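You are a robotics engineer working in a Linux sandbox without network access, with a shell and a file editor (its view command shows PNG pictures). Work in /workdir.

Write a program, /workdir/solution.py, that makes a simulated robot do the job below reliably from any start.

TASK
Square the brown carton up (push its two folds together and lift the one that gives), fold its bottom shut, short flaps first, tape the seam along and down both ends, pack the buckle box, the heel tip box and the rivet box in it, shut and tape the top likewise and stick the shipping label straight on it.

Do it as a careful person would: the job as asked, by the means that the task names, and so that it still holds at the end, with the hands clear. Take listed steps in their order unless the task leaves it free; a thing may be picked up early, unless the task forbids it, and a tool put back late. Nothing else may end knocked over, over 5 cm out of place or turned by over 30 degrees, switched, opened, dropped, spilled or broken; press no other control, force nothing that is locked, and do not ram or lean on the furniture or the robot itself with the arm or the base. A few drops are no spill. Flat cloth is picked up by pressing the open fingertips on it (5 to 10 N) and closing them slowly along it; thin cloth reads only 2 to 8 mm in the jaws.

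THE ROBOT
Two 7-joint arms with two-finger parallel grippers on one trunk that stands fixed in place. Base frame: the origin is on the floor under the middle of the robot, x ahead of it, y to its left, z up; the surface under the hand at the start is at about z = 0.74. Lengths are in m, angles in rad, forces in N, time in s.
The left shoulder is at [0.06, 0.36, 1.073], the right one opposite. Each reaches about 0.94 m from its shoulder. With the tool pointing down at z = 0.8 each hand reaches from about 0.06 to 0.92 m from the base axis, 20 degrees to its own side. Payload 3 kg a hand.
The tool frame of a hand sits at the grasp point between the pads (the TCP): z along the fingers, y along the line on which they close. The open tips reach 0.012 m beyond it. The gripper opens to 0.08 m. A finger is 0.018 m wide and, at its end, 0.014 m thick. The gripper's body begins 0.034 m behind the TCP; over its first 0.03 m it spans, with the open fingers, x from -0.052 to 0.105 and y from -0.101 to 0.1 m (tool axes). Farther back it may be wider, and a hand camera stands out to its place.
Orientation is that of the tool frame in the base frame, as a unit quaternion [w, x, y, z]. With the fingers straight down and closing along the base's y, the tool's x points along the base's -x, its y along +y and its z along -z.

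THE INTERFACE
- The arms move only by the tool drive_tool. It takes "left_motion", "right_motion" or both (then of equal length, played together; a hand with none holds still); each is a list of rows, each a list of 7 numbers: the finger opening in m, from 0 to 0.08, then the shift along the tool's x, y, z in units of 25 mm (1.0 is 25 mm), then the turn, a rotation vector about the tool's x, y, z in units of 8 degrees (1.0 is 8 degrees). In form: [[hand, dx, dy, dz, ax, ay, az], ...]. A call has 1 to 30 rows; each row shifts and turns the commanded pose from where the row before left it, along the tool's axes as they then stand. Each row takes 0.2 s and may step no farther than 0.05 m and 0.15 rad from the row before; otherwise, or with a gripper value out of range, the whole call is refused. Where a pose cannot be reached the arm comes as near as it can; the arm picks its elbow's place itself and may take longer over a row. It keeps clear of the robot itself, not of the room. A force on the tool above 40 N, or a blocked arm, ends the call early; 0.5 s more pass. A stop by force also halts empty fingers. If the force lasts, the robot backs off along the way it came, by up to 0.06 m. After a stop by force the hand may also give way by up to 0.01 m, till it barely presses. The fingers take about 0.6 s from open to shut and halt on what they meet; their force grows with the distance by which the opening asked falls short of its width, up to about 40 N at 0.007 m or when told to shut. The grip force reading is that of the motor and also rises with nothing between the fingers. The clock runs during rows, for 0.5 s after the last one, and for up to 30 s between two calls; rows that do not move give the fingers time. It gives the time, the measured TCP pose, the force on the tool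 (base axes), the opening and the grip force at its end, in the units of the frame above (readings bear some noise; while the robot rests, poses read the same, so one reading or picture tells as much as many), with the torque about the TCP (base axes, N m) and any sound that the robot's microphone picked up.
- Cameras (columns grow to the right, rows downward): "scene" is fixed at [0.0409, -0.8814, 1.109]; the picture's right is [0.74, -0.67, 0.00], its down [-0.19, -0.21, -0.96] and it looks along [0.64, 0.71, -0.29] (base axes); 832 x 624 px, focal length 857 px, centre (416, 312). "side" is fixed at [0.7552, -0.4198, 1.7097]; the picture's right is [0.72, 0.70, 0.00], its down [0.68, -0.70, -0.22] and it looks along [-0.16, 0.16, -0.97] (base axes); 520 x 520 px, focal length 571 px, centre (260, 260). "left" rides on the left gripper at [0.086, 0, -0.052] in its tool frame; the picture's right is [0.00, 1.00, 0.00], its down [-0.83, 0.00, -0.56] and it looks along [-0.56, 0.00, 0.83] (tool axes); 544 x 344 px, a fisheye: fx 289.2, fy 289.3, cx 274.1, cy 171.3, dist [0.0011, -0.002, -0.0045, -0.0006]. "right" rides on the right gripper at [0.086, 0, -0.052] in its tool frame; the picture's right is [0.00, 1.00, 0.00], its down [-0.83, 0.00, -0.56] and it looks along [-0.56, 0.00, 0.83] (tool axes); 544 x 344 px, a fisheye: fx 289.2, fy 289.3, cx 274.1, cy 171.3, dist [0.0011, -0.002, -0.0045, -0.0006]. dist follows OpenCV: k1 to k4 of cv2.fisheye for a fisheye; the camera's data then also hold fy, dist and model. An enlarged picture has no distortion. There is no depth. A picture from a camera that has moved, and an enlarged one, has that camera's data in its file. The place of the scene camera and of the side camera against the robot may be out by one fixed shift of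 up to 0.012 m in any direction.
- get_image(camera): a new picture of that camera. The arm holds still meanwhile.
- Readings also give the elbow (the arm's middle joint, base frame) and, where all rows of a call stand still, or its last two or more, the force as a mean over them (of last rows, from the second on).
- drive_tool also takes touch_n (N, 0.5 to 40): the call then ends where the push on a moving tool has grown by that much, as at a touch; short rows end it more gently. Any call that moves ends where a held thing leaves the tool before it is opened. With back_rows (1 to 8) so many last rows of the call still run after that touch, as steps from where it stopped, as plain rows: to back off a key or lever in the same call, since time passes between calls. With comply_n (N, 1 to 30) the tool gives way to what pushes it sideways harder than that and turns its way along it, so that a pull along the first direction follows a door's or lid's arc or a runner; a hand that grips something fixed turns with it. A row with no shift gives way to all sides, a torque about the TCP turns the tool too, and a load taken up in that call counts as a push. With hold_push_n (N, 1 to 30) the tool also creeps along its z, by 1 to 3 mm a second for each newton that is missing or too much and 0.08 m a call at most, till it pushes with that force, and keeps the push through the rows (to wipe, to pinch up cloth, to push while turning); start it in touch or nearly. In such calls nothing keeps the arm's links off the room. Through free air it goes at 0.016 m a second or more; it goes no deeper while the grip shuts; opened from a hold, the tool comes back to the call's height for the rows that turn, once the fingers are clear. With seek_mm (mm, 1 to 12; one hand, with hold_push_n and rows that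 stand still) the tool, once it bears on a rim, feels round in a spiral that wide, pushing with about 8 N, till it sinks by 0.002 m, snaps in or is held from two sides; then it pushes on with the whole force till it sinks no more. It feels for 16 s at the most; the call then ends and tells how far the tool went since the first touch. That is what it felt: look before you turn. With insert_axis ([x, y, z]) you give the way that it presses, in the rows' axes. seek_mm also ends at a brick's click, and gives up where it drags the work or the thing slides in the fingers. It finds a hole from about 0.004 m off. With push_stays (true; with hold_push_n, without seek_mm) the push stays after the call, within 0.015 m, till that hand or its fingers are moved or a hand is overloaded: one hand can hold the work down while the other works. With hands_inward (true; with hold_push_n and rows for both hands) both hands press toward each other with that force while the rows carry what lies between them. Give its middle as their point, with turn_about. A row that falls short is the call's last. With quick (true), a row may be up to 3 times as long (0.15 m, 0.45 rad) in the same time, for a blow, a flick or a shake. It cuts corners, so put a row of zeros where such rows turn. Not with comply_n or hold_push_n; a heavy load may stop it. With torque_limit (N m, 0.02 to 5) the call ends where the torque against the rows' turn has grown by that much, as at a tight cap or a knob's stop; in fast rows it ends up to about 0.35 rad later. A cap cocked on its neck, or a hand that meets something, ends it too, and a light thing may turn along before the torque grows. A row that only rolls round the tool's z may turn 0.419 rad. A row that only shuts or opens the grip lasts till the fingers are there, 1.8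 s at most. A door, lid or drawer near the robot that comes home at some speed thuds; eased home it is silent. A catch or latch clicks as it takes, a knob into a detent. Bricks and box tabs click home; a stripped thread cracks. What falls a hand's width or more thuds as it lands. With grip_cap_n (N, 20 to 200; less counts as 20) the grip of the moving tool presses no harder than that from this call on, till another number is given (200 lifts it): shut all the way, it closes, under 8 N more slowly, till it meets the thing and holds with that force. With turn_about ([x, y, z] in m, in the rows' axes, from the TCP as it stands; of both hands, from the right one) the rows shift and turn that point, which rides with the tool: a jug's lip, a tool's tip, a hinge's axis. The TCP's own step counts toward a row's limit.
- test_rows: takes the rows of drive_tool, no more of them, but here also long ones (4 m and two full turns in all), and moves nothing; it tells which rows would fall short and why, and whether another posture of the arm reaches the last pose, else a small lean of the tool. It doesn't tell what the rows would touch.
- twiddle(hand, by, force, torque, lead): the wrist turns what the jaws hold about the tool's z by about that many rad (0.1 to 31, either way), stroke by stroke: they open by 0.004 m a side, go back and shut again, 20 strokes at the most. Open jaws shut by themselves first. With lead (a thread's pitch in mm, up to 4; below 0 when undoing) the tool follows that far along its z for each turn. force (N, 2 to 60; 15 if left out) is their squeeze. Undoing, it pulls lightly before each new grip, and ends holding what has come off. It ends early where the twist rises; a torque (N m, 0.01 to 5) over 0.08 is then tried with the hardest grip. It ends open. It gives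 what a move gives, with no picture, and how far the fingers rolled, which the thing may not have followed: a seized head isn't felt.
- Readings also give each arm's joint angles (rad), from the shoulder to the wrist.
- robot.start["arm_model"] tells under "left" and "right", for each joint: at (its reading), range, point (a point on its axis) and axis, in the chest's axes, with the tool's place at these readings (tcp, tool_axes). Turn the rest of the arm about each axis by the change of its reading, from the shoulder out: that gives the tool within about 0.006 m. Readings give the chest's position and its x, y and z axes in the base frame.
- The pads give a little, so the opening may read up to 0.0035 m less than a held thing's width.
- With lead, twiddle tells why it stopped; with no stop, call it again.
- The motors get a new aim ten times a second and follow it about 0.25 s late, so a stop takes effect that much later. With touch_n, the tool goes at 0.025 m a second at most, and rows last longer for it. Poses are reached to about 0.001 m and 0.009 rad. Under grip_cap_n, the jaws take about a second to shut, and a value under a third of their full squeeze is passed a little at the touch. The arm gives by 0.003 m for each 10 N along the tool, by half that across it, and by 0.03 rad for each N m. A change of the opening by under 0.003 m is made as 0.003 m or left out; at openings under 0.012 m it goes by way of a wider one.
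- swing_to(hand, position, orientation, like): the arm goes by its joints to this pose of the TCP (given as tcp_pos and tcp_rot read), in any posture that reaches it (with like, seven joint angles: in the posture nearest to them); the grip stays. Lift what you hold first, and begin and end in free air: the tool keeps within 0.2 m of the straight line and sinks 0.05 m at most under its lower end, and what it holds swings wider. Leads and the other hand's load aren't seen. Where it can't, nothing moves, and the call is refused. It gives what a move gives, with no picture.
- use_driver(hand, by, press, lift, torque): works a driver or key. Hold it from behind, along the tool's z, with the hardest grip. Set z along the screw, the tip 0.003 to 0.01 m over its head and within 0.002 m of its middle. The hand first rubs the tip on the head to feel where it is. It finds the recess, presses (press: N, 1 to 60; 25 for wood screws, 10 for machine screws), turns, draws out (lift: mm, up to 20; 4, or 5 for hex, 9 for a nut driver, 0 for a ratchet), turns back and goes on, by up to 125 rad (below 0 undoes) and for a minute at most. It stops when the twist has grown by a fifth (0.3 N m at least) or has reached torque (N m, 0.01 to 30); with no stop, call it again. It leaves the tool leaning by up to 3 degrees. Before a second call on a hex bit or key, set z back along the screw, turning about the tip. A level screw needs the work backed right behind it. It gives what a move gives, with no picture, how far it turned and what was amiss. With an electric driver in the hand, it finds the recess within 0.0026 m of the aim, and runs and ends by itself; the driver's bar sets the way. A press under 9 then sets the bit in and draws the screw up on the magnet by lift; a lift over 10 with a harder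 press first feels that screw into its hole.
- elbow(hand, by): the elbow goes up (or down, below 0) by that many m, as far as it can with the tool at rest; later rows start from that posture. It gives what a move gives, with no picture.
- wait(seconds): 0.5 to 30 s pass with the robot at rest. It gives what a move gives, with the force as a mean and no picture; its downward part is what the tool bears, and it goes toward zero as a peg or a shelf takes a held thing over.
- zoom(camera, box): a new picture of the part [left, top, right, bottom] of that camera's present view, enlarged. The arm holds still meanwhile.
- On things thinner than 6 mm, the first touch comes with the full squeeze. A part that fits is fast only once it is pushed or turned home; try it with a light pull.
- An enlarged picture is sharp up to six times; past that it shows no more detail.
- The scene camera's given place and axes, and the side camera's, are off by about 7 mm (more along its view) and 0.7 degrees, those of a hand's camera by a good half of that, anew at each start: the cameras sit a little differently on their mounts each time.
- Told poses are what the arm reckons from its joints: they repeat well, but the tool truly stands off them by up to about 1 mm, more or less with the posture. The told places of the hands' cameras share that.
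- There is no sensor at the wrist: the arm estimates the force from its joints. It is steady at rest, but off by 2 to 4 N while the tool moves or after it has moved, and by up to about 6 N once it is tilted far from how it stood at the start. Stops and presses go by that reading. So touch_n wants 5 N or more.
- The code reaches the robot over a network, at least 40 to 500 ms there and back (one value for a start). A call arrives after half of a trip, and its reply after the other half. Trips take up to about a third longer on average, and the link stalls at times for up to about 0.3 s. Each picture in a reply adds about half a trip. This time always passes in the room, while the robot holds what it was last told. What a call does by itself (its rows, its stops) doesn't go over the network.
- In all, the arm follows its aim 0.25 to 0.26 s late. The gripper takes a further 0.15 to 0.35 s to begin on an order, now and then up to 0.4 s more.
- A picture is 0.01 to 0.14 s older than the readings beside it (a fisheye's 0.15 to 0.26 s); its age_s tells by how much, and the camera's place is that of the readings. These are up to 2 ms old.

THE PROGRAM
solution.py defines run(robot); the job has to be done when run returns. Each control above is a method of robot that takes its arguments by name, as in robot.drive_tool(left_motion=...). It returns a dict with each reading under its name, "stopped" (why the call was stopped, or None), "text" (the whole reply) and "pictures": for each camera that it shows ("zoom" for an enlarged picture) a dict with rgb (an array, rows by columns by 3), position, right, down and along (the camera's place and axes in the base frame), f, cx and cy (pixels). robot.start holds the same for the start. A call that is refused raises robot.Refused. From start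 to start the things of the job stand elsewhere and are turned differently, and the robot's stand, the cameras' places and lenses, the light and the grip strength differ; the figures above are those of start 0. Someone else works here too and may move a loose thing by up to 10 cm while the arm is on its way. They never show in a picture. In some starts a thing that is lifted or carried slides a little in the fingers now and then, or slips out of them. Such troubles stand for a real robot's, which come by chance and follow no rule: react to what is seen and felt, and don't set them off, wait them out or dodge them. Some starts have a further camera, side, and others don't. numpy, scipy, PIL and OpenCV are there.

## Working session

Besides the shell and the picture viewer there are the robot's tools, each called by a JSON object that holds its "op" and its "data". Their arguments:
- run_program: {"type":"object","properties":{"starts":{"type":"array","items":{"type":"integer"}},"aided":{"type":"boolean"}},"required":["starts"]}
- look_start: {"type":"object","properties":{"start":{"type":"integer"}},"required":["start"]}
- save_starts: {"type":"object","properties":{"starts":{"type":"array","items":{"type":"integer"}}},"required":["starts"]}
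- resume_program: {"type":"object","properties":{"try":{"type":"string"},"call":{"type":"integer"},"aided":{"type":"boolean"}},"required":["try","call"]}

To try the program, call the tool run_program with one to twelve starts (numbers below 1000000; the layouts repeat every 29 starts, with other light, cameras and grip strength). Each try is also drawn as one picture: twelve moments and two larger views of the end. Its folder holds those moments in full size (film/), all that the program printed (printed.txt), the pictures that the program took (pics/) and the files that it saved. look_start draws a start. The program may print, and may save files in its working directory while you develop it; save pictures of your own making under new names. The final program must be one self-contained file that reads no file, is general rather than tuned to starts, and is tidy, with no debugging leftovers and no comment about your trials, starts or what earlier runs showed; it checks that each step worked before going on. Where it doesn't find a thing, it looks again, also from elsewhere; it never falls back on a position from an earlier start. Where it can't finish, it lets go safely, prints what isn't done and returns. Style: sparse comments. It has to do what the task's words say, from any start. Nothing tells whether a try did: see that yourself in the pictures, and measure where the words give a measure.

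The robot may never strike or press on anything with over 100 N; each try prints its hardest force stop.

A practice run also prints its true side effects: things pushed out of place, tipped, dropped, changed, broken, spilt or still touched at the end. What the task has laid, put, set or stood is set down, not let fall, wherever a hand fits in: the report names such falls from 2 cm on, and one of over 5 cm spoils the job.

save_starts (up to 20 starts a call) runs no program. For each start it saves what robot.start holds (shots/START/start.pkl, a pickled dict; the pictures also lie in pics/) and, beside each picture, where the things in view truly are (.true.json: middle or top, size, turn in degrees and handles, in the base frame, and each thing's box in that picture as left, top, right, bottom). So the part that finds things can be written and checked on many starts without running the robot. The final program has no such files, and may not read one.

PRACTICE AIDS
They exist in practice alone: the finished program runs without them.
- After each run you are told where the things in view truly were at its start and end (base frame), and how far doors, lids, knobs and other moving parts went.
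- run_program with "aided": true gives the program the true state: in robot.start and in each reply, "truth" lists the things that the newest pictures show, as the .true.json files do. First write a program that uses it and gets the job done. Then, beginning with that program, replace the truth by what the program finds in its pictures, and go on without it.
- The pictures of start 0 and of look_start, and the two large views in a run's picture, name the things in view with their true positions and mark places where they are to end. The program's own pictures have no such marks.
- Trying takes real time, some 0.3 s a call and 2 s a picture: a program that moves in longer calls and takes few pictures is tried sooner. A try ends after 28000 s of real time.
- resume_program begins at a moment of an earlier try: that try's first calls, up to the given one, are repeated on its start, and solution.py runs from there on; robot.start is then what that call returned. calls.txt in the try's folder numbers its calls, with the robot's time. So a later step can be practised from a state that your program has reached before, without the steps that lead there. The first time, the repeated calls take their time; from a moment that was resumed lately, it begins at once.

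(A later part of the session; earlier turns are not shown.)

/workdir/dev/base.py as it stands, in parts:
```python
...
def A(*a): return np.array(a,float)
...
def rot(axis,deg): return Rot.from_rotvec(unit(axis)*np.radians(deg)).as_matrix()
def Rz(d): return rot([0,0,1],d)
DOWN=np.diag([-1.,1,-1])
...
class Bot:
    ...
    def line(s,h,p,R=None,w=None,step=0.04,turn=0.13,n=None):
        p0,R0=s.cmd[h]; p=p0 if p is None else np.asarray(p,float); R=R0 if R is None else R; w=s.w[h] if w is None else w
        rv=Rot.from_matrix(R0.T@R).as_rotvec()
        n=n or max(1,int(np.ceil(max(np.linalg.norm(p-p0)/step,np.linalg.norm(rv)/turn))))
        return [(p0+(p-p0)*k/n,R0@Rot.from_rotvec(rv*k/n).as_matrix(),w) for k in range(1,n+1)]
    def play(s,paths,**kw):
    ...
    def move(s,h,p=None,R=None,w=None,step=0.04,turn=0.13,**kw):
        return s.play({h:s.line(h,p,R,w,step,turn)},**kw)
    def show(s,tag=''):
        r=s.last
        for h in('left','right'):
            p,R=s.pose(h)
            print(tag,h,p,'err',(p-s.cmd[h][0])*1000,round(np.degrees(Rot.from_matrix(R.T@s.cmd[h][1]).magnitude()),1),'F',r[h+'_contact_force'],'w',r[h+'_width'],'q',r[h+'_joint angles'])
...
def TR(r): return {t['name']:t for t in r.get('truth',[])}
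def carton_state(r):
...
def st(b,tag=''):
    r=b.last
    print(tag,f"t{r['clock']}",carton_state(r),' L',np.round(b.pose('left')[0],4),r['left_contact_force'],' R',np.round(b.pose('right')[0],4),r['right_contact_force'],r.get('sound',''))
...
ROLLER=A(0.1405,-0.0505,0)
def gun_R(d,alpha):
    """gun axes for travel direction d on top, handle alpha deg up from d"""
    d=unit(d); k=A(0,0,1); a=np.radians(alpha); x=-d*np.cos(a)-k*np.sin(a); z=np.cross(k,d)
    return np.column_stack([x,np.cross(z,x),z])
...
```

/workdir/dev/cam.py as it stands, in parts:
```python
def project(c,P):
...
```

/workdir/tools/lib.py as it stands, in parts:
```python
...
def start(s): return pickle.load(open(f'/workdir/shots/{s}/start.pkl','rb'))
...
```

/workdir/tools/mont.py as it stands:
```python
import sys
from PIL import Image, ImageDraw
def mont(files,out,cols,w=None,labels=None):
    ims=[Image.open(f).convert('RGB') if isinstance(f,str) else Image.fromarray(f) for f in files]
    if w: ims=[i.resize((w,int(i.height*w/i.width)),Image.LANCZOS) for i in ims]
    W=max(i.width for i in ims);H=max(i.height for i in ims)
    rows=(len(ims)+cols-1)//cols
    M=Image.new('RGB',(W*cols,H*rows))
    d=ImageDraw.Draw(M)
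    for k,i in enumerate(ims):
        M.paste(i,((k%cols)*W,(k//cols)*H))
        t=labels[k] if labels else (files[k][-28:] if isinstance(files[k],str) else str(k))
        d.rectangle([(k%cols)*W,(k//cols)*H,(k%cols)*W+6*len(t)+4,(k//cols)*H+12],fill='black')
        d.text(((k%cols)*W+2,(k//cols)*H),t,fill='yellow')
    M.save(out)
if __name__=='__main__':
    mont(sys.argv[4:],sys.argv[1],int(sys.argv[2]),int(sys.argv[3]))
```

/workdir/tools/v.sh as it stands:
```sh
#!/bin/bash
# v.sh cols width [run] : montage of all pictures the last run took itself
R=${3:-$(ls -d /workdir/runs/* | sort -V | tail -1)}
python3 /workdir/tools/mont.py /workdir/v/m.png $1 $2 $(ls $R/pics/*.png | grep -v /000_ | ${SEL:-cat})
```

{"op": "resume_program", "data": {"try": "014_start0", "call": 12, "aided": true}}

```text
start 0: the program ran to its end; ended at 65 s after 26 calls; force stops 2, the hardest at 51 N; side effects: ct carton left is still touched; ct gun is still touched; picture: runs/015_start0/film.png
truly, at the start (base frame, m): brown carton middle [0.55, -0.288, 0.742], turned -98.0 degrees; buckle box middle [0.436, 0.031, 0.766], turned 101.0 degrees; brown carton inside top [0.509, -0.282, 0.818], turned -98.0 degrees; heel tip box middle [0.522, 0.048, 0.767], turned 101.0 degrees; rivet box middle [0.604, 0.064, 0.764], turned 101.0 degrees; shipping label middle [0.722, -0.034, 0.815], turned -91.0 degrees; brown carton front bottom flap middle [0.465, -0.275, 0.742], turned to 0.0 degrees (shut 90.0, open 0.0); brown carton left bottom flap middle [0.473, -0.246, 0.748], turned to 0.0 degrees (shut 90.0, open 0.0); brown carton back bottom flap middle [0.444, -0.424, 0.751], turned to 0.0 degrees (shut 90.0, open 0.0); brown carton right bottom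 flap middle [0.443, -0.454, 0.744], turned to -0.0 degrees (shut 90.0, open 0.0); brown carton left wall middle [0.555, -0.258, 0.748], turned to 2.0 degrees (shut 90.0, open 0.0); brown carton back wall middle [0.529, -0.436, 0.751], turned to 178.0 degrees (shut 90.0, open 0.0); brown carton right wall middle [0.525, -0.466, 0.744], turned to 2.0 degrees (shut 90.0, open 0.0); order board middle [0.521, 0.038, 0.744], turned 11.0 degrees; brown carton left top flap middle [0.636, -0.269, 0.748], turned to 0.0 degrees (shut 90.0, open 0.0); brown carton front top flap middle [0.636, -0.3, 0.742], turned to 0.0 degrees (shut 90.0, open 0.0)
truly, at the end (base frame, m): brown carton middle [0.551, -0.289, 0.742], turned -98.0 degrees; buckle box middle [0.436, 0.031, 0.766], turned 101.0 degrees; brown carton inside top [0.51, -0.283, 0.818], turned -98.0 degrees; heel tip box middle [0.522, 0.048, 0.767], turned 101.0 degrees; rivet box middle [0.604, 0.064, 0.764], turned 101.0 degrees; shipping label middle [0.722, -0.034, 0.815], turned -91.0 degrees; brown carton left wall middle [0.556, -0.259, 0.748], turned to 2.0 degrees (shut 90.0, open 0.0); red tape gun middle [0.63, -0.42, 0.837], turned -179.0 degrees; brown carton left bottom flap middle [0.474, -0.247, 0.748], turned to 0.0 degrees (shut 90.0, open 0.0); brown carton left top flap middle [0.637, -0.271, 0.748], turned to 0.0 degrees (shut 90.0, open 0.0); brown carton front bottom flap middle [0.466, -0.277, 0.742], turned to 0.1 degrees (shut 90.0, open 0.0); brown carton front top flap middle [0.637, -0.301, 0.742], turned to 0.1 degrees (shut 90.0, open 0.0); brown carton back top flap middle [0.615, -0.45, 0.751], turned to 0.5 degrees (shut 90.0, open 0.0); brown carton right top flap middle [0.607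, -0.479, 0.744], turned to -0.1 degrees (shut 90.0, open 0.0); brown carton back wall middle [0.53, -0.437, 0.751], turned to 178.0 degrees (shut 90.0, open 0.0); brown carton right wall middle [0.526, -0.467, 0.744], turned to 2.0 degrees (shut 90.0, open 0.0)
truly, parts that move: brown carton front bottom flap turns from 90 (shut) to 0 (open) degrees: 0 at the start, 0 to 0.1 on the way, 0.1 at the end; brown carton left bottom flap turns from 90 (shut) to 0 (open) degrees: 0 at the start, 0 to 0 on the way, 0 at the end; brown carton back bottom flap turns from 90 (shut) to 0 (open) degrees: 0 at the start, 0 to 0.4 on the way, 0.4 at the end; brown carton right bottom flap turns from 90 (shut) to 0 (open) degrees: -0 at the start, -0 to -0 on the way, -0 at the end; brown carton left wall turns from 90 (shut) to 0 (open) degrees: 2 at the start, 2 to 2 on the way, 2 at the end; brown carton back wall turns from 90 (shut) to 0 (open) degrees: 178 at the start, 178 to 178 on the way, 178 at the end; brown carton right wall turns from 90 (shut) to 0 (open) degrees: 2 at the start, 2 to 2 on the way, 2 at the end; brown carton left top flap turns from 90 (shut) to 0 (open) degrees: 0 at the start, 0 to 0 on the way, 0 at the end
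7], 'size': [0.11, 0.048, 0.038], 'yaw': 101.0, 'tilt': 0, 'foot_top_z': [0.748, 0.786]}, {'name': 'rivet box', 'centre': [0.604, 0.064, 0.764], 'size': [0.07, 0.045, 0.032], 'yaw': 101.0, 'tilt': 0, 'foot_top_z': [0.748, 0.78]}, {'name': 'shipping label', 'centre': [0.722, -0.034, 0.815], 'size': [0.06, 0.09, 0.0], 'yaw': -91.0, 'tilt': 0, 'foot_top_z': [0.814, 0.816]}, {'name': 'brown carton left wall', 'centre': [0.556, -0.259, 0.748], 'moves': 'turns', 'axis': [-0.99, 0.14, 0.0], 'pivot': [0.545, -0.333, 0.749], 'now': 2.0, 'shut_open': [90.0, 0.0]}, {'name': 'red tape gun', 'centre': [0.63, -0.42, 0.837], 'size': [0.307, 0.125, 0.058], 'yaw': -179.0, 'tilt': 90, 'foot_top_z': [0.706, 0.968], 'handles': [[0.702, -0.418, 0.899]]}, {'name': 'brown carton left bottom flap', 'centre': [0.474, -0.247, 0.748], 'handles': [[0.441, -0.267, 0.749]], 'moves': 'turns', 'axis': [-0.14, -0.99, 0.03], 'pivot': [0.512, -0.253, 0.748], 'now': 0.0, 'shut_open': [90.0, 0.0]}, {'name': 'brown carton left top flap', 'centre': [0.637, -0.271, 0.748], 'handles': [[0.667, -0.275, 0.748]], 'moves': 'turns', 'axis': [0.14, 0.99, -0.03], 'pivot': [0.599, -0.266, 0.748], 'now': 0.0, 'shut_open': [90.0, 0.0]}, {'name': 'brown carton front bottom flap', 'centre': [0.466, -0.277, 0.742], 'handles': [[0.441, -0.239, 0.742]], 'moves': 'turns', 'axis': [0.14, 0.99, 0.0], 'pivot': [0.504, -0.282, 0.742], 'now': 0.1, 'shut_open': [90.0, 0.0]}, {'name': 'brown carton front top flap', 'centre': [0.637, -0.301, 0.742], 'handles': [[0.666, -0.306, 0.742]], 'moves': 'turns', 'axis': [-0.14, -0.99, 0.0], 'pivot': [0.599, -0.296, 0.742], 'now': 0.1, 'shut_open': [90.0, 0.0]}, {'name': 'brown carton back top flap', 'centre': [0.615, -0.45, 0.751], 'handles': [[0.645, -0.454, 0.75]], 'moves': 'turns', 'axis':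 [0.14, 0.99, 0.0], 'pivot': [0.578, -0.444, 0.751], 'now': 0.5, 'shut_open': [90.0, 0.0]}, {'name': 'brown carton right top flap', 'centre': [0.607, -0.479, 0.744], 'handles': [[0.637, -0.483, 0.744]], 'moves': 'turns', 'axis': [-0.14, -0.99, 0.03], 'pivot': [0.569, -0.474, 0.744], 'now': -0.1, 'shut_open': [90.0, 0.0]}, {'name': 'brown carton back wall', 'centre': [0.53, -0.437, 0.751], 'moves': 'turns', 'axis': [-0.99, 0.14, 0.0], 'pivot': [0.515, -0.541, 0.749], 'now': 178.0, 'shut_open': [90.0, 0.0]}, {'name': 'brown carton right wall', 'centre': [0.526, -0.467, 0.744], 'moves': 'turns', 'axis': [-0.99, 0.14, 0.0], 'pivot': [0.536, -0.393, 0.743], 'now': 2.0, 'shut_open': [90.0, 0.0]}]
```

```bash
cd /workdir; head -n -1 runs/015_start0/printed.txt | cut -c1-220; bash tools/v.sh 2 750
```

```text
STOP stopped in row 1 (left hand): the force on the tool changed by as much as was asked; the c
L [ 0.6197 -0.3     0.8506] [-3.2, 0.5, -2.0] [-0.14, -0.14, -0.26] L [-0.9, 2.9, 6.6] C[0.551, -0.289, 0.742] yaw-98.0 tilt0 r  []
over [ 0.6194 -0.4204  0.8004] [-4.0, 0.8, -1.8] [-0.11, 0.07, -0.31] L [-0.6, 2.8, 6.2] C[0.551, -0.289, 0.742] yaw-98.0 tilt0 r  []
STOP stopped in row 2 (right hand): the force on the tool changed by as much as was asked; the 
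touch [ 0.6218 -0.4203  0.7645] [-3.1, 1.6, 0.9] [-0.03, 0.04, -0.27] L [-0.5, 2.0, 0.4] C[0.551, -0.289, 0.742] yaw-98.0 tilt0 r  []
press [ 0.6237 -0.4195  0.7644] [-4.7, 0.9, 6.3] [-0.06, -0.42, -0.42] L [-0.4, 1.8, 0.6] C[0.551, -0.289, 0.742] yaw-98.0 tilt0 r  []
drag [ 0.6042 -0.4209  0.7645] [-1.6, 1.4, 4.5] [-0.07, -0.57, -0.23] L [-0.3, 1.5, 0.4] C[0.551, -0.289, 0.742] yaw-98.0 tilt0 r  []
drag [ 0.5844 -0.4206  0.7645] [-0.9, 1.4, 5.3] [0.05, -0.75, -0.01] L [-0.1, 1.2, 0.1] C[0.551, -0.289, 0.742] yaw-98.0 tilt0 r  []
drag [ 0.5633 -0.4209  0.7646] [-2.8, 0.3, 6.6] [-0.13, -0.65, -0.33] L [-0.1, 1.3, 0.4] C[0.551, -0.289, 0.742] yaw-98.0 tilt0 r  []
drag [ 0.5421 -0.4213  0.7645] [-2.9, 1.5, 6.2] [-0.22, -0.73, -0.38] L [-0.1, 1.3, 0.3] C[0.551, -0.289, 0.742] yaw-98.0 tilt0 r  []
drag [ 0.5216 -0.4206  0.7647] [-1.8, 1.8, 3.5] [-0.06, -0.55, -0.13] L [-0.1, 1.6, 0.4] C[0.551, -0.289, 0.742] yaw-98.0 tilt0 r  []
drag [ 0.5016 -0.4211  0.7647] [-3.0, 1.2, 3.1] [-0.03, -0.39, -0.32] L [0.0, 1.6, 0.5] C[0.551, -0.289, 0.742] yaw-98.0 tilt0 r  []
drag [ 0.4816 -0.4207  0.7647] [-3.2, 1.0, 4.6] [-0.34, -0.41, -0.28] L [0.1, 1.5, 0.4] C[0.551, -0.289, 0.742] yaw-98.0 tilt0 r  []
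70 [ 0.4817 -0.4211  0.7643] [-2.5, 2.0, 7.6] [-0.32, -0.51, -0.18] L [-0.5, 0.9, 2.0] C[0.551, -0.289, 0.742] yaw-98.0 tilt0 r  []
90 [ 0.4779 -0.4217  0.7638] [-2.6, 2.3, 9.0] [-0.12, 0.14, -0.25] L [0.2, 0.2, 1.7] C[0.551, -0.289, 0.742] yaw-98.0 tilt0 r  []
110 [ 0.4758 -0.421   0.7635] [-5.6, 1.0, 3.2] [-0.38, 0.5, -0.23] L [0.0, 1.6, 0.6] C[0.551, -0.289, 0.742] yaw-98.0 tilt0 r  []
125 [ 0.4772 -0.4207  0.7631] [-4.3, 0.4, 1.6] [-0.31, 0.27, -0.31] L [0.2, 1.5, 0.5] C[0.551, -0.289, 0.742] yaw-98.0 tilt0 r  []
135 [ 0.4788 -0.4219  0.7767] [-0.9, -0.7, 31.0] [-0.03, 0.67, 0.13] L [0.4, 2.1, 1.1] C[0.551, -0.289, 0.742] yaw-98.0 tilt0 r  []
STOP stopped in row 3 (right hand): the force on the tool passed its limit at 48 N (the reading
142 [ 0.4818 -0.4228  0.7822] [-4.5, 0.8, 9.0] [-0.41, 0.29, -0.36] L [-0.2, 1.7, 1.1] C[0.551, -0.289, 0.742] yaw-98.0 tilt0 r  []
STOP stopped in row 4 (right hand): the force on the tool passed its limit at 51 N (the reading
150 [ 0.4874 -0.4224  0.7919] [-1.8, 2.2, 7.3] [-0.24, 0.13, -0.23] L [0.5, 1.1, 0.4] C[0.551, -0.289, 0.742] yaw-98.0 tilt0 r  []
up [ 0.4814 -0.4204  0.8075] [-3.4, 1.2, -2.3] [-0.07, -0.33, -0.27] L [0.4, 0.6, -0.2] C[0.551, -0.289, 0.742] yaw-98.0 tilt0 r  []
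clock: 64.2
left_tcp_pos: [0.5549, -0.2209, 0.7616]
left_tcp_rot: [0.001, 0.002, 1.0, -0.003]
left_contact_force: [0.4, 0.6, -0.2]
left_ft_torque: [-0.03, 0.02, -0.15]
left_width: 0.0304
left_grasp_force: 0.1
left_joint angles: [0.773, 1.121, 0.143, 1.115, -0.159, 0.911, 0.929]
left_elbow: [0.2811, 0.1279, 1.137]
right_tcp_pos: [0.6596, -0.4199, 0.8743]
right_tcp_rot: [0.682, -0.682, -0.187, -0.185]
right_contact_force: [-3.4, 1.2, -2.3]
right_ft_torque: [-0.07, -0.33, -0.27]
right_width: 0.022
right_grasp_force: 39.6
right_joint angles: [-0.374, 0.948, -0.105, 1.513, 1.271, 1.906, 1.653]
right_elbow: [0.3401, -0.479, 1.1908]
right joints allow a turn about the tool's z of: [0.349, -5.411]
chest position: [0.0001, 0.0001, 1.0729]
chest axes: [[1.0, 0.0, -0.0001], [0.0, 1.0, 0.0], [0.0001, 0.0, 1.0]]
stops so far: 2, the hardest at 51 N
```

View /workdir/v/m.png

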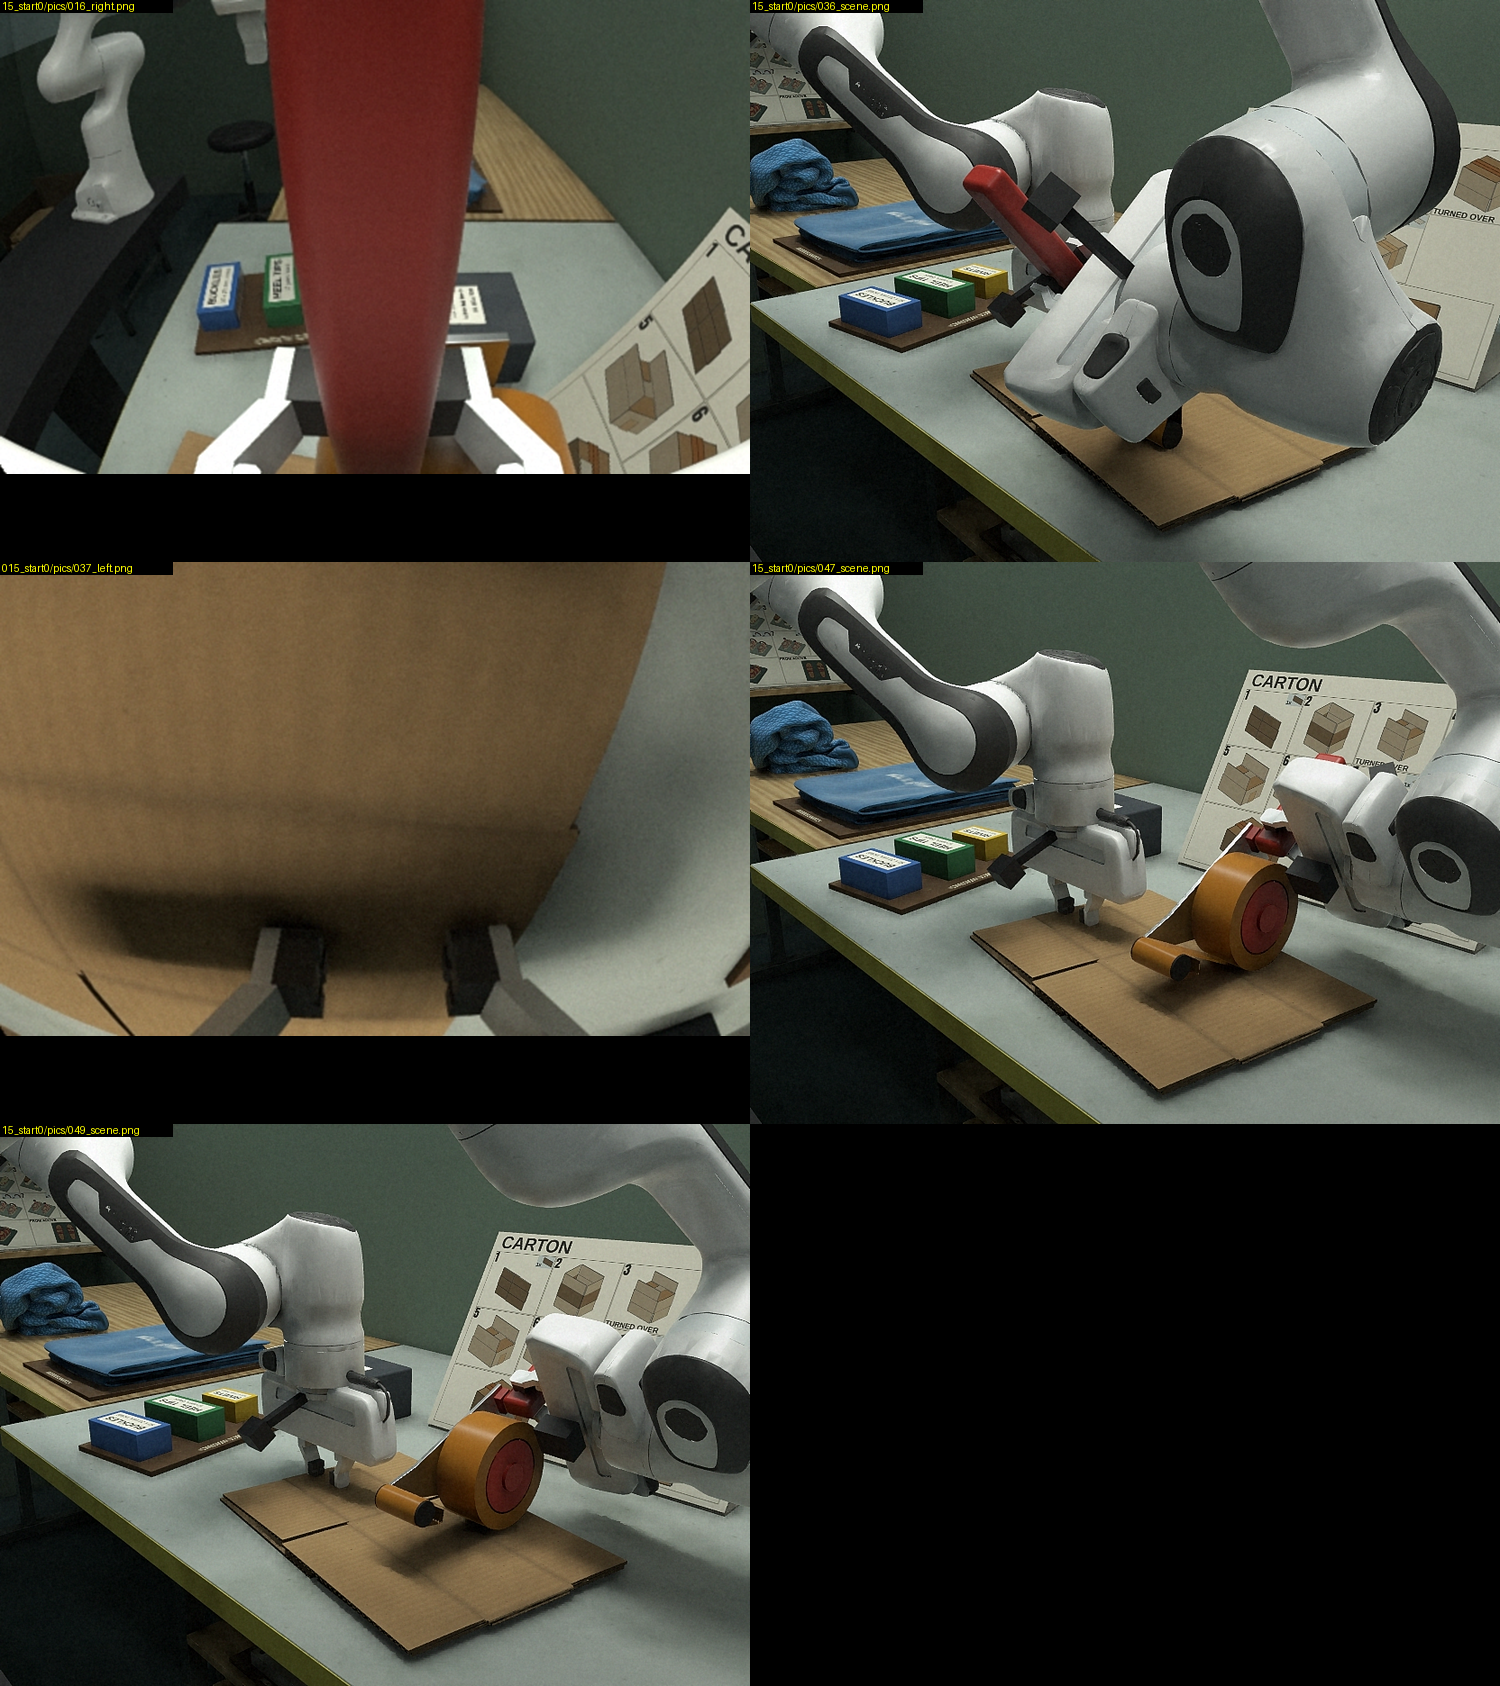

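```bash
cd /workdir; cat >> dev/base.py <<'E'
def zoom_at(robot,cam,P,half,c=None):
    c=c or robot.start['pictures'].get(cam) or CAMS[cam]
    u,v=project(c,P); h=half*c['f']/np.linalg.norm(np.asarray(P)-c['position']); H,W=c['rgb'].shape[:2]
    hv=h*H/W
    return robot.zoom(camera=cam,box=[int(max(0,u-h)),int(max(0,v-hv)),int(min(W,u+h)),int(min(H,v+hv))])
E
cat > dev/e1.py <<'E'
def run(robot):
    b=Bot(robot); b.w['right']=0.0
    grip=A(-0.047,-0.0176,0.0)
    d=A(-0.990,0.139,0)
    def pose(P,al):
        Q=gun_R(d,al); return P+Q@(grip-ROLLER),Q@DOWN
    def rp():
        p,R=b.pose('right'); return p+R@DOWN@(ROLLER-grip)
    def sh(t): 
        r=b.last; print(t,rp(),r['right_contact_force'],r['right_ft_torque'],carton_state(r)[:40],r.get('sound',''),[ (k,v) for k,v in TR(r).items() if 'tape' in k and 'gun' not in k])
    sc=robot.get_image(camera='scene')['pictures']['scene']
    C=A(0.555,-0.258,0.80)
    P=C-d*0.06
    b.move('right',*pose(P,100),step=0.02,turn=0.08); sh('over')
    zoom_at(robot,'scene',P,0.05,sc)
    b.move('right',*pose(P-[0,0,0.045],100),touch_n=6); sh('touch')
    P=rp()-[0,0,0.006]
    b.move('right',*pose(P,100)); sh('press')
    for k in range(4):
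        P=P+d*0.03; b.move('right',*pose(P,100),step=0.005); sh('drag')
    zoom_at(robot,'scene',C-[0,0,0.04],0.13,sc)
    for k in range(4):
        P=P-d*0.03; b.move('right',*pose(P,100),step=0.005); sh('back')
    zoom_at(robot,'scene',C-[0,0,0.04],0.13,sc)
    P=P+[0,0,0.05]; b.move('right',*pose(P,100),step=0.005); sh('up')
    zoom_at(robot,'scene',C-[0,0,0.04],0.13,sc)
E
cat dev/base.py dev/cam.py dev/e1.py > solution.py
```

```text
(no output)
```

{"op": "resume_program", "data": {"try": "014_start0", "call": 12, "aided": true}}

```text
start 0: the program ran to its end; ended at 48 s after 17 calls; force stops 0; side effects: ct gun is still touched; picture: runs/016_start0/film.png
truly, at the start (base frame, m): brown carton middle [0.55, -0.288, 0.742], turned -98.0 degrees; buckle box middle [0.436, 0.031, 0.766], turned 101.0 degrees; brown carton inside top [0.509, -0.282, 0.818], turned -98.0 degrees; heel tip box middle [0.522, 0.048, 0.767], turned 101.0 degrees; rivet box middle [0.604, 0.064, 0.764], turned 101.0 degrees; shipping label middle [0.722, -0.034, 0.815], turned -91.0 degrees; brown carton front bottom flap middle [0.465, -0.275, 0.742], turned to 0.0 degrees (shut 90.0, open 0.0); brown carton left bottom flap middle [0.473, -0.246, 0.748], turned to 0.0 degrees (shut 90.0, open 0.0); brown carton back bottom flap middle [0.444, -0.424, 0.751], turned to 0.0 degrees (shut 90.0, open 0.0); brown carton right bottom flap middle [0.443, -0.454, 0.744], turned to -0.0 degrees (shut 90.0, open 0.0); brown carton left wall middle [0.555, -0.258, 0.748], turned to 2.0 degrees (shut 90.0, open 0.0); brown carton back wall middle [0.529, -0.436, 0.751], turned to 178.0 degrees (shut 90.0, open 0.0); brown carton right wall middle [0.525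, -0.466, 0.744], turned to 2.0 degrees (shut 90.0, open 0.0); order board middle [0.521, 0.038, 0.744], turned 11.0 degrees; brown carton left top flap middle [0.636, -0.269, 0.748], turned to 0.0 degrees (shut 90.0, open 0.0); brown carton front top flap middle [0.636, -0.3, 0.742], turned to 0.0 degrees (shut 90.0, open 0.0)
truly, at the end (base frame, m): brown carton middle [0.55, -0.288, 0.742], turned -98.0 degrees; buckle box middle [0.436, 0.031, 0.766], turned 101.0 degrees; brown carton inside top [0.509, -0.282, 0.818], turned -98.0 degrees; heel tip box middle [0.522, 0.048, 0.767], turned 101.0 degrees; rivet box middle [0.604, 0.064, 0.764], turned 101.0 degrees; shipping label middle [0.722, -0.034, 0.815], turned -91.0 degrees; red tape gun middle [0.687, -0.277, 0.937], turned 172.0 degrees; brown carton left top flap middle [0.636, -0.269, 0.748], turned to 0.4 degrees (shut 90.0, open 0.0); brown carton front top flap middle [0.636, -0.3, 0.742], turned to 0.0 degrees (shut 90.0, open 0.0); brown carton left wall middle [0.554, -0.258, 0.748], turned to 2.0 degrees (shut 90.0, open 0.0); carton leaflet middle [0.906, -0.349, 0.873], turned -87.0 degrees; brown carton back top flap middle [0.615, -0.448, 0.751], turned to 0.0 degrees (shut 90.0, open 0.0); brown carton left bottom flap middle [0.473, -0.246, 0.748], turned to 0.3 degrees (shut 90.0, open 0.0); brown carton back wall middle [0.529, -0.436, 0.751], turned to 178.0 degrees (shut 90.0, open 0.0); brown carton right top flap middle [0.607, -0.477, 0.744], turned to -0.0 degrees (shut 90.0, open 0.0); brown carton front bottom flap middle [0.465, -0.275, 0.742], turned to 0.0 degrees (shut 90.0, open 0.0)
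truly, parts that move: brown carton front bottom flap turns from 90 (shut) to 0 (open) degrees: 0 at the start, 0 to 0 on the way, 0 at the end; brown carton left bottom flap turns from 90 (shut) to 0 (open) degrees: 0 at the start, 0 to 0.4 on the way, 0.3 at the end; brown carton back bottom flap turns from 90 (shut) to 0 (open) degrees: 0 at the start, 0 to 0 on the way, 0 at the end; brown carton right bottom flap turns from 90 (shut) to 0 (open) degrees: -0 at the start, -0 to -0 on the way, -0 at the end; brown carton left wall turns from 90 (shut) to 0 (open) degrees: 2 at the start, 2 to 2 on the way, 2 at the end; brown carton back wall turns from 90 (shut) to 0 (open) degrees: 178 at the start, 178 to 178 on the way, 178 at the end; brown carton right wall turns from 90 (shut) to 0 (open) degrees: 2 at the start, 2 to 2 on the way, 2 at the end; brown carton left top flap turns from 90 (shut) to 0 (open) degrees: 0 at the start, 0 to 0.4 on the way, 0.4 at the end
over [ 0.6141 -0.267   0.8003] [-3.3, 0.1, -2.3] [-0.22, -0.15, -0.24] C[0.55, -0.288, 0.742] yaw-98.0 tilt0 lw  []
STOP stopped in row 2 (right hand): the force on the tool changed by as much as was asked; the 
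touch [ 0.6148 -0.2674  0.7619] [-3.5, 0.8, -1.7] [-0.21, -0.04, -0.23] C[0.55, -0.288, 0.742] yaw-98.0 tilt0 lw  []
press [ 0.6106 -0.2661  0.7621] [-2.5, 2.1, 9.5] [-0.34, 0.52, -0.19] C[0.55, -0.288, 0.742] yaw-98.0 tilt0 lw  []
drag [ 0.581  -0.2613  0.7617] [-1.3, 1.3, 10.3] [-0.22, 0.51, -0.22] C[0.55, -0.288, 0.742] yaw-98.0 tilt0 lw  []
drag [ 0.5515 -0.2569  0.7619] [-0.2, 1.0, 10.2] [-0.24, 0.48, -0.07] C[0.55, -0.288, 0.742] yaw-98.0 tilt0 rw  []
drag [ 0.5232 -0.2532  0.7617] [-1.4, 1.7, 10.7] [-0.14, 0.56, -0.23] C[0.55, -0.288, 0.742] yaw-98.0 tilt0 rw  []
drag [ 0.4926 -0.249   0.7617] [-1.4, 1.1, 11.6] [-0.18, 0.64, -0.27] C[0.55, -0.288, 0.742] yaw-98.0 tilt0 rw  []
back [ 0.5198 -0.2534  0.7608] [-4.1, 1.1, 6.9] [-0.28, 0.8, -0.31] C[0.55, -0.288, 0.742] yaw-98.0 tilt0 rw  []
back [ 0.5497 -0.2572  0.7607] [-3.7, 1.8, 8.0] [-0.24, 0.72, -0.25] C[0.55, -0.288, 0.742] yaw-98.0 tilt0 rw  []
back [ 0.5785 -0.2616  0.7606] [-4.6, 0.5, 6.4] [-0.28, 0.89, -0.36] C[0.55, -0.288, 0.742] yaw-98.0 tilt0 lw  []
back [ 0.6092 -0.2656  0.7606] [-4.7, 1.5, 6.6] [-0.39, 0.71, -0.36] C[0.55, -0.288, 0.742] yaw-98.0 tilt0 lw  []
up [ 0.6133 -0.2671  0.8064] [-2.6, 0.4, -3.3] [-0.09, -0.05, -0.18] C[0.55, -0.288, 0.742] yaw-98.0 tilt0 lw  []
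```

```bash
cd /workdir; SEL="grep zoom" bash tools/v.sh 2 750
```

```text
(no output)
```

View /workdir/v/m.png

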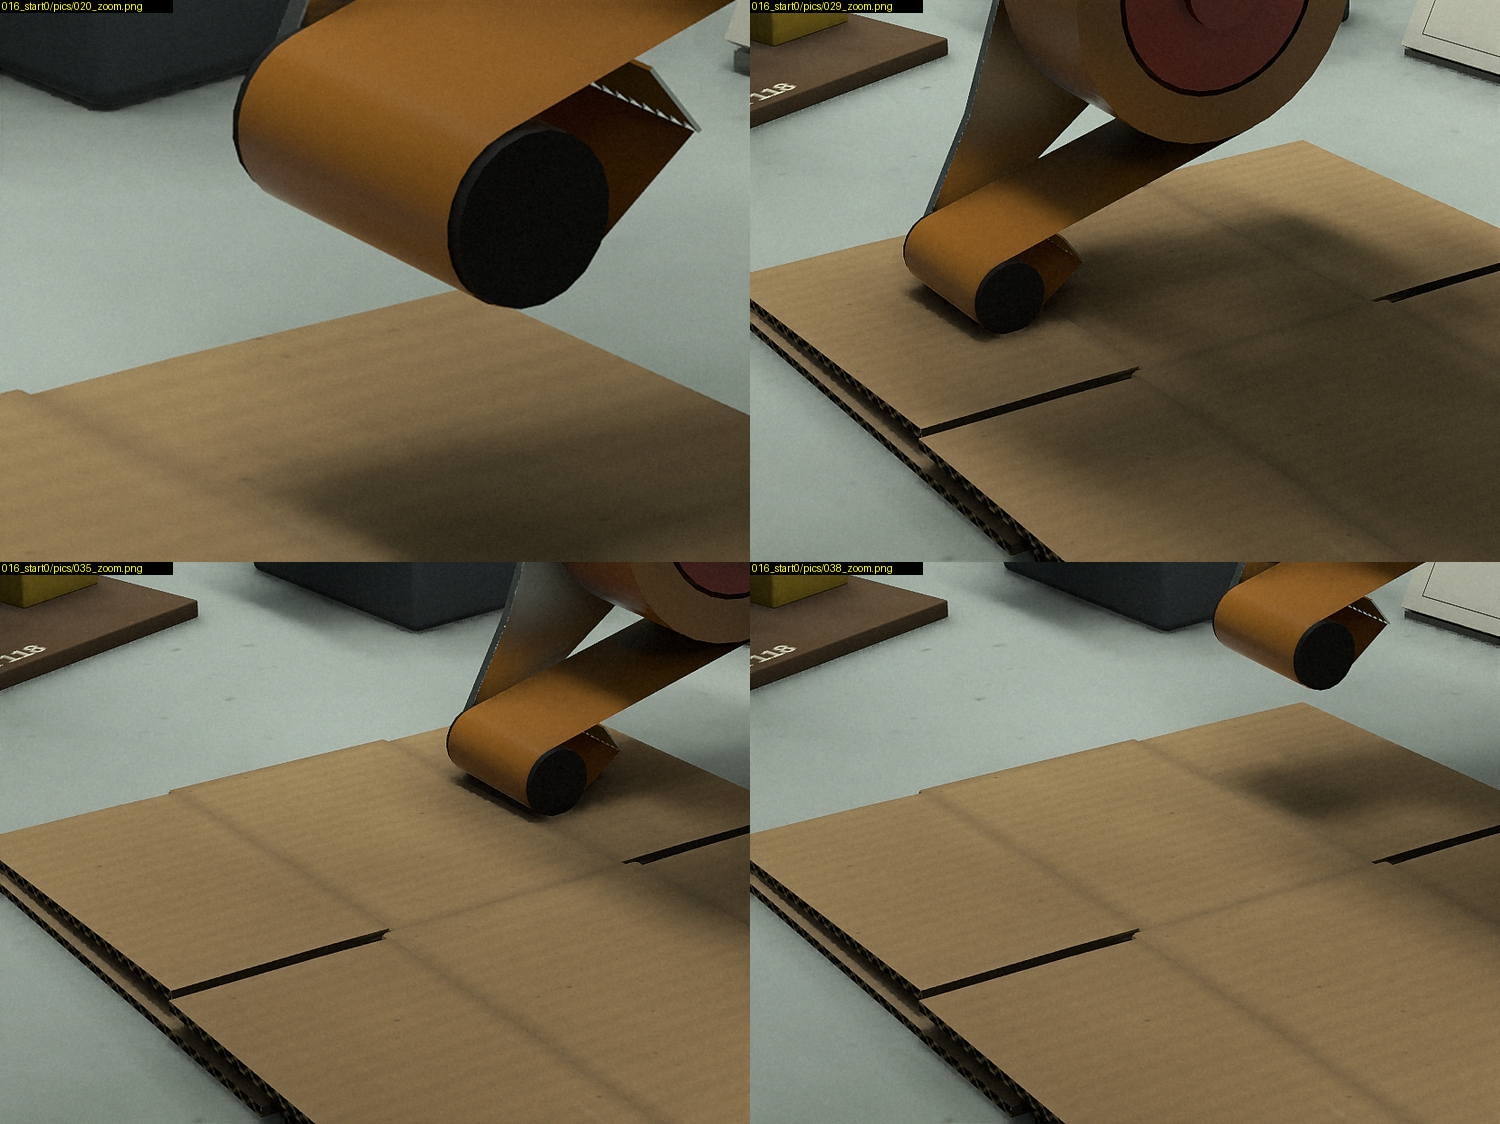

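```bash
cd /workdir
cat >> dev/base.py <<'E'
EDGE=A(-0.009,0,0.012); UP=A(0,0,1)
def wall_pose(P,n,lean,up=UP):
    """fingertip edges at P on a face with outward normal n; hand leans away, camera outward"""
    l=np.radians(lean); z=-up*np.cos(l)-n*np.sin(l); x=n*np.cos(l)-up*np.sin(l)
    R=np.column_stack([x,np.cross(z,x),z]); return P-R@EDGE,R
E
cat > dev/e1.py <<'E'
def run(robot):
    b=Bot(robot); b.show()
    lx=Rz(-98)[:,0]; ly=Rz(-98)[:,1]
    C=A(0.551,-0.257,0.818)-lx*0.003+UP*0.005
    N={'left':-lx,'right':lx}
    def poses(C,half,roll,w=0.05):
        up=rot(-lx,roll)@UP
        return {h:(*wall_pose(C+N[h]*half[h],N[h],45,up),w) for h in N}
    def go(P,**kw):
        n=max(len(b.line(h,*P[h],step=kw.get('step',0.04))) for h in N); kw.pop('step',0)
        return b.play({h:b.line(h,*P[h],n=n) for h in N},**kw)
    go({h:(p+UP*0.1,R,w) for h,(p,R,w) in poses(C,dict(left=0.14,right=0.14),0).items()}); b.show()
    go(poses(C,dict(left=0.125,right=0.125),-45)); b.show(); st(b)
    half=dict(left=0.1085-0.005,right=0.1085-0.005)
    go(poses(C,half,-45),step=0.003); st(b)
    robot.get_image(camera='scene')
    go(poses(C+UP*0.02,half,-45),step=0.005); st(b)
    path={h:[] for h in N}
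    for t in np.linspace(0,90,19)[1:]:
        c=C+UP*(0.02+0.078*(np.cos(np.radians(t))-1)+0.123*np.sin(np.radians(t)))
        for h,p in poses(c,half,t-45).items(): path[h].append(p)
    b.play(path); st(b); b.show(); print(TR(b.last).get('brown carton'))
    robot.get_image(camera='scene')
    c=c-UP*0.021; go(poses(c,half,45),step=0.004); st(b)
    go(poses(c,dict(left=0.13,right=0.13),45),step=0.004); st(b)
    go({h:(p+UP*0.1,R,w) for h,(p,R,w) in poses(c,dict(left=0.18,right=0.18),0).items()}); st(b)
    robot.get_image(camera='scene'); r=robot.get_image(camera='side')
    for k,v in TR(r).items():
        if 'brown' in k: print(v)
E
cat dev/base.py dev/cam.py dev/e1.py > solution.py; tail -5 runs/013_start0/calls.txt; tail -5 runs/013_start0/printed.txt
```

```text
37 62.8 s drive_tool
38 64.8 s drive_tool
39 66.7 s drive_tool
40 77.5 s wait
41 77.7 s get_image
120 C[0.551, -0.257, 0.742] yaw-98.0 tilt0 rw112.4 | B: r-0.0 f0.1 b0.0 | T: l0.0 r-0.0 f0.1 b0.0   FL [-0.2, -0.7, -2.1]  FR [-1.4, 0.6, 0.0] 
105 C[0.551, -0.257, 0.742] yaw-98.0 tilt0 rw93.3 | B: l0.0 r-0.0 b0.0 | T: l0.0 r-0.0 f0.1 b0.0   FL [-0.2, -0.7, -2.1]  FR [0.0, 0.9, 0.3] 
90 C[0.551, -0.257, 0.742] yaw-98.0 tilt0 rw92.6 | B: l0.0 r-0.0 b0.0 | T: l0.0 r-0.0 f0.1 b0.0   FL [-0.2, -1.1, -2.0]  FR [-0.9, -0.4, 0.8] 
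back C[0.551, -0.257, 0.742] yaw-98.0 tilt0 rw92.6 | B: l0.0 r-0.0 b0.0 | T: l0.0 r-0.0 b0.0   FL [-0.3, -0.8, -1.4]  FR [0.0, -0.5, -0.1] 
wait C[0.551, -0.257, 0.742] yaw-98.0 tilt0 rw92.6 | B: l0.0 r-0.0 b0.0 | T: l0.0 r-0.0 b0.0   FL [-0.4, -0.9, -1.3]  FR [0.0, -0.5, -0.1] 
```

{"op": "resume_program", "data": {"try": "013_start0", "call": 41, "aided": true}}

```text
start 0: the program ran to its end; ended at 99 s after 12 calls; force stops 10, the hardest at 56 N; side effects: none; picture: runs/017_start0/film.png
truly, at the start (base frame, m): brown carton middle [0.55, -0.288, 0.742], turned -98.0 degrees; buckle box middle [0.436, 0.031, 0.766], turned 101.0 degrees; brown carton inside top [0.509, -0.282, 0.818], turned -98.0 degrees; heel tip box middle [0.522, 0.048, 0.767], turned 101.0 degrees; rivet box middle [0.604, 0.064, 0.764], turned 101.0 degrees; shipping label middle [0.722, -0.034, 0.815], turned -91.0 degrees; brown carton front bottom flap middle [0.465, -0.275, 0.742], turned to 0.0 degrees (shut 90.0, open 0.0); brown carton left bottom flap middle [0.473, -0.246, 0.748], turned to 0.0 degrees (shut 90.0, open 0.0); brown carton back bottom flap middle [0.444, -0.424, 0.751], turned to 0.0 degrees (shut 90.0, open 0.0); brown carton right bottom flap middle [0.443, -0.454, 0.744], turned to -0.0 degrees (shut 90.0, open 0.0); brown carton left wall middle [0.555, -0.258, 0.748], turned to 2.0 degrees (shut 90.0, open 0.0); brown carton back wall middle [0.529, -0.436, 0.751], turned to 178.0 degrees (shut 90.0, open 0.0); brown carton right wall middle [0.525, -0.466, 0.744], turned to 2.0 degrees (shut 90.0, open 0.0); order board middle [0.521, 0.038, 0.744], turned 11.0 degrees; brown carton left top flap middle [0.636, -0.269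, 0.748], turned to 0.0 degrees (shut 90.0, open 0.0); brown carton front top flap middle [0.636, -0.3, 0.742], turned to 0.0 degrees (shut 90.0, open 0.0)
truly, at the end (base frame, m): brown carton middle [0.532, -0.247, 0.742], turned -99.0 degrees; buckle box middle [0.436, 0.031, 0.766], turned 101.0 degrees; heel tip box middle [0.522, 0.048, 0.767], turned 101.0 degrees; rivet box middle [0.604, 0.064, 0.764], turned 101.0 degrees; shipping label middle [0.722, -0.034, 0.815], turned -91.0 degrees; brown carton right wall middle [0.513, -0.36, 0.818], turned to 83.5 degrees (shut 90.0, open 0.0); brown carton left wall middle [0.548, -0.15, 0.818], turned to 83.5 degrees (shut 90.0, open 0.0); brown carton right top flap middle [0.595, -0.373, 0.818], turned to 0.2 degrees (shut 90.0, open 0.0); brown carton left top flap middle [0.629, -0.163, 0.818], turned to 0.9 degrees (shut 90.0, open 0.0); brown carton back wall middle [0.529, -0.263, 0.895], turned to 96.5 degrees (shut 90.0, open 0.0); brown carton right bottom flap middle [0.432, -0.347, 0.818], turned to 0.0 degrees (shut 90.0, open 0.0); brown carton left bottom flap middle [0.466, -0.136, 0.818], turned to 0.0 degrees (shut 90.0, open 0.0); brown carton back top flap middle [0.614, -0.277, 0.894], turned to 0.8 degrees (shut 90.0, open 0.0); brown carton back bottom flap middle [0.444, -0.249, 0.894], turned to 0.2 degrees (shut 90.0, open 0.0); order board middle [0.521, 0.038, 0.744], turned 11.0 degrees; label feeder middle [0.76, -0.035, 0.777], turned -91.0 degrees
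truly, parts that move: brown carton front bottom flap turns from 90 (shut) to 0 (open) degrees: 0 at the start, 0 to 1.2 on the way, 1.2 at the end; brown carton left bottom flap turns from 90 (shut) to 0 (open) degrees: 0 at the start, 0 to 0 on the way, 0 at the end; brown carton back bottom flap turns from 90 (shut) to 0 (open) degrees: 0 at the start, 0 to 0.2 on the way, 0.2 at the end; brown carton right bottom flap turns from 90 (shut) to 0 (open) degrees: -0 at the start, -0 to -0 on the way, 0 at the end; brown carton left wall turns from 90 (shut) to 0 (open) degrees: 2 at the start, 2 to 135 on the way, 83.5 at the end; brown carton back wall turns from 90 (shut) to 0 (open) degrees: 178 at the start, 45 to 178 on the way, 96.5 at the end; brown carton right wall turns from 90 (shut) to 0 (open) degrees: 2 at the start, 2 to 135 on the way, 83.5 at the end; brown carton left top flap turns from 90 (shut) to 0 (open) degrees: 0 at the start, 0 to 0.9 on the way, 0.9 at the end
ed its limit at 44 N (the reading
 t96.3 C[0.532, -0.247, 0.743] yaw-99.0 tilt2 rw84.5 | B: l0.0 r0.0 f1.2 b0.2 | T: l0.9 r0.3 f2.0 b0.8   L [ 0.5716 -0.1299  0.8898] [-0.4, -1.4, -1.9]  R [ 0.5476 -0.3854  0.9145] [-1.1, 0.1, 12.2] 
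 t98.5 C[0.532, -0.247, 0.742] yaw-99.0 tilt0 rw83.5 | B: l0.0 r0.0 b0.2 | T: l0.9 r0.2 b0.8   L [ 0.5782 -0.0606  0.9694] [0.3, -1.7, -0.9]  R [ 0.5243 -0.4471  0.9663] [-1.4, 1.1, 0.7] 
{'name': 'brown carton', 'centre': [0.532, -0.247, 0.742], 'size': [0.21, 0.096, 0.004], 'yaw': -99.0, 'tilt': 0, 'foot_top_z': [0.74, 0.743]}
{'name': 'brown carton right wall', 'centre': [0.513, -0.36, 0.818], 'moves': 'turns', 'axis': [-0.99, 0.16, 0.0], 'pivot': [0.515, -0.35, 0.743], 'now': 83.5, 'shut_open': [90.0, 0.0]}
{'name': 'brown carton left wall', 'centre': [0.548, -0.15, 0.818], 'moves': 'turns', 'axis': [-0.99, 0.16, 0.0], 'pivot': [0.546, -0.16, 0.893], 'now': 83.5, 'shut_open': [90.0, 0.0]}
{'name': 'brown carton right top flap', 'centre': [0.595, -0.373, 0.818], 'handles': [[0.624, -0.378, 0.818]], 'moves': 'turns', 'axis': [-0.02, -0.11, 0.99], 'pivot': [0.557, -0.368, 0.818], 'now': 0.2, 'shut_open': [90.0, 0.0]}
{'name': 'brown carton left top flap', 'centre': [0.629, -0.163, 0.818], 'handles': [[0.658, -0.168, 0.818]], 'moves': 'turns', 'axis': [0.02, 0.11, -0.99], 'pivot': [0.591, -0.157, 0.818], 'now': 0.9, 'shut_open': [90.0, 0.0]}
{'name': 'brown carton back wall', 'centre': [0.529, -0.263, 0.895], 'moves': 'turns', 'axis': [-0.99, 0.16, 0.0], 'pivot': [0.512, -0.367, 0.893], 'now': 96.5, 'shut_open': [90.0, 0.0]}
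{'name': 'brown carton right bottom flap', 'centre': [0.432, -0.347, 0.818], 'handles': [[0.403, -0.34, 0.794]], 'moves': 'turns', 'axis': [0.02, 0.11, -0.99], 'pivot': [0.47, -0.353, 0.818], 'now': 0.0, 'shut_open': [90.0, 0.0]}
{'name': 'brown carton left bottom flap', 'centre': [0.466, -0.136, 0.818], 'handles': [[0.436, -0.134, 0.842]], 'moves': 'turns', 'axis': [-0.02, -0.11, 0.99], 'pivot': [0.504, -0.142, 0.818], 'now': 0.0, 'shut_open': [90.0, 0.0]}
{'name': 'brown carton back top flap', 'centre': [0.614, -0.277, 0.894], 'handles': [[0.644, -0.282, 0.894]], 'moves': 'turns', 'axis': [0.16, 0.99, 0.0], 'pivot': [0.577, -0.271, 0.895], 'now': 0.8, 'shut_open': [90.0, 0.0]}
{'name': 'brown carton back bottom flap', 'centre': [0.444, -0.249, 0.894], 'handles': [[0.409, -0.278, 0.894]], 'moves': 'turns', 'axis': [-0.16, -0.99, 0.0], 'pivot': [0.482, -0.256, 0.895], 'now': 0.2, 'shut_open': [90.0, 0.0]}
```

```bash
cd /workdir; SEL="tail -4" bash tools/v.sh 2 750
```

```text
(no output)
```

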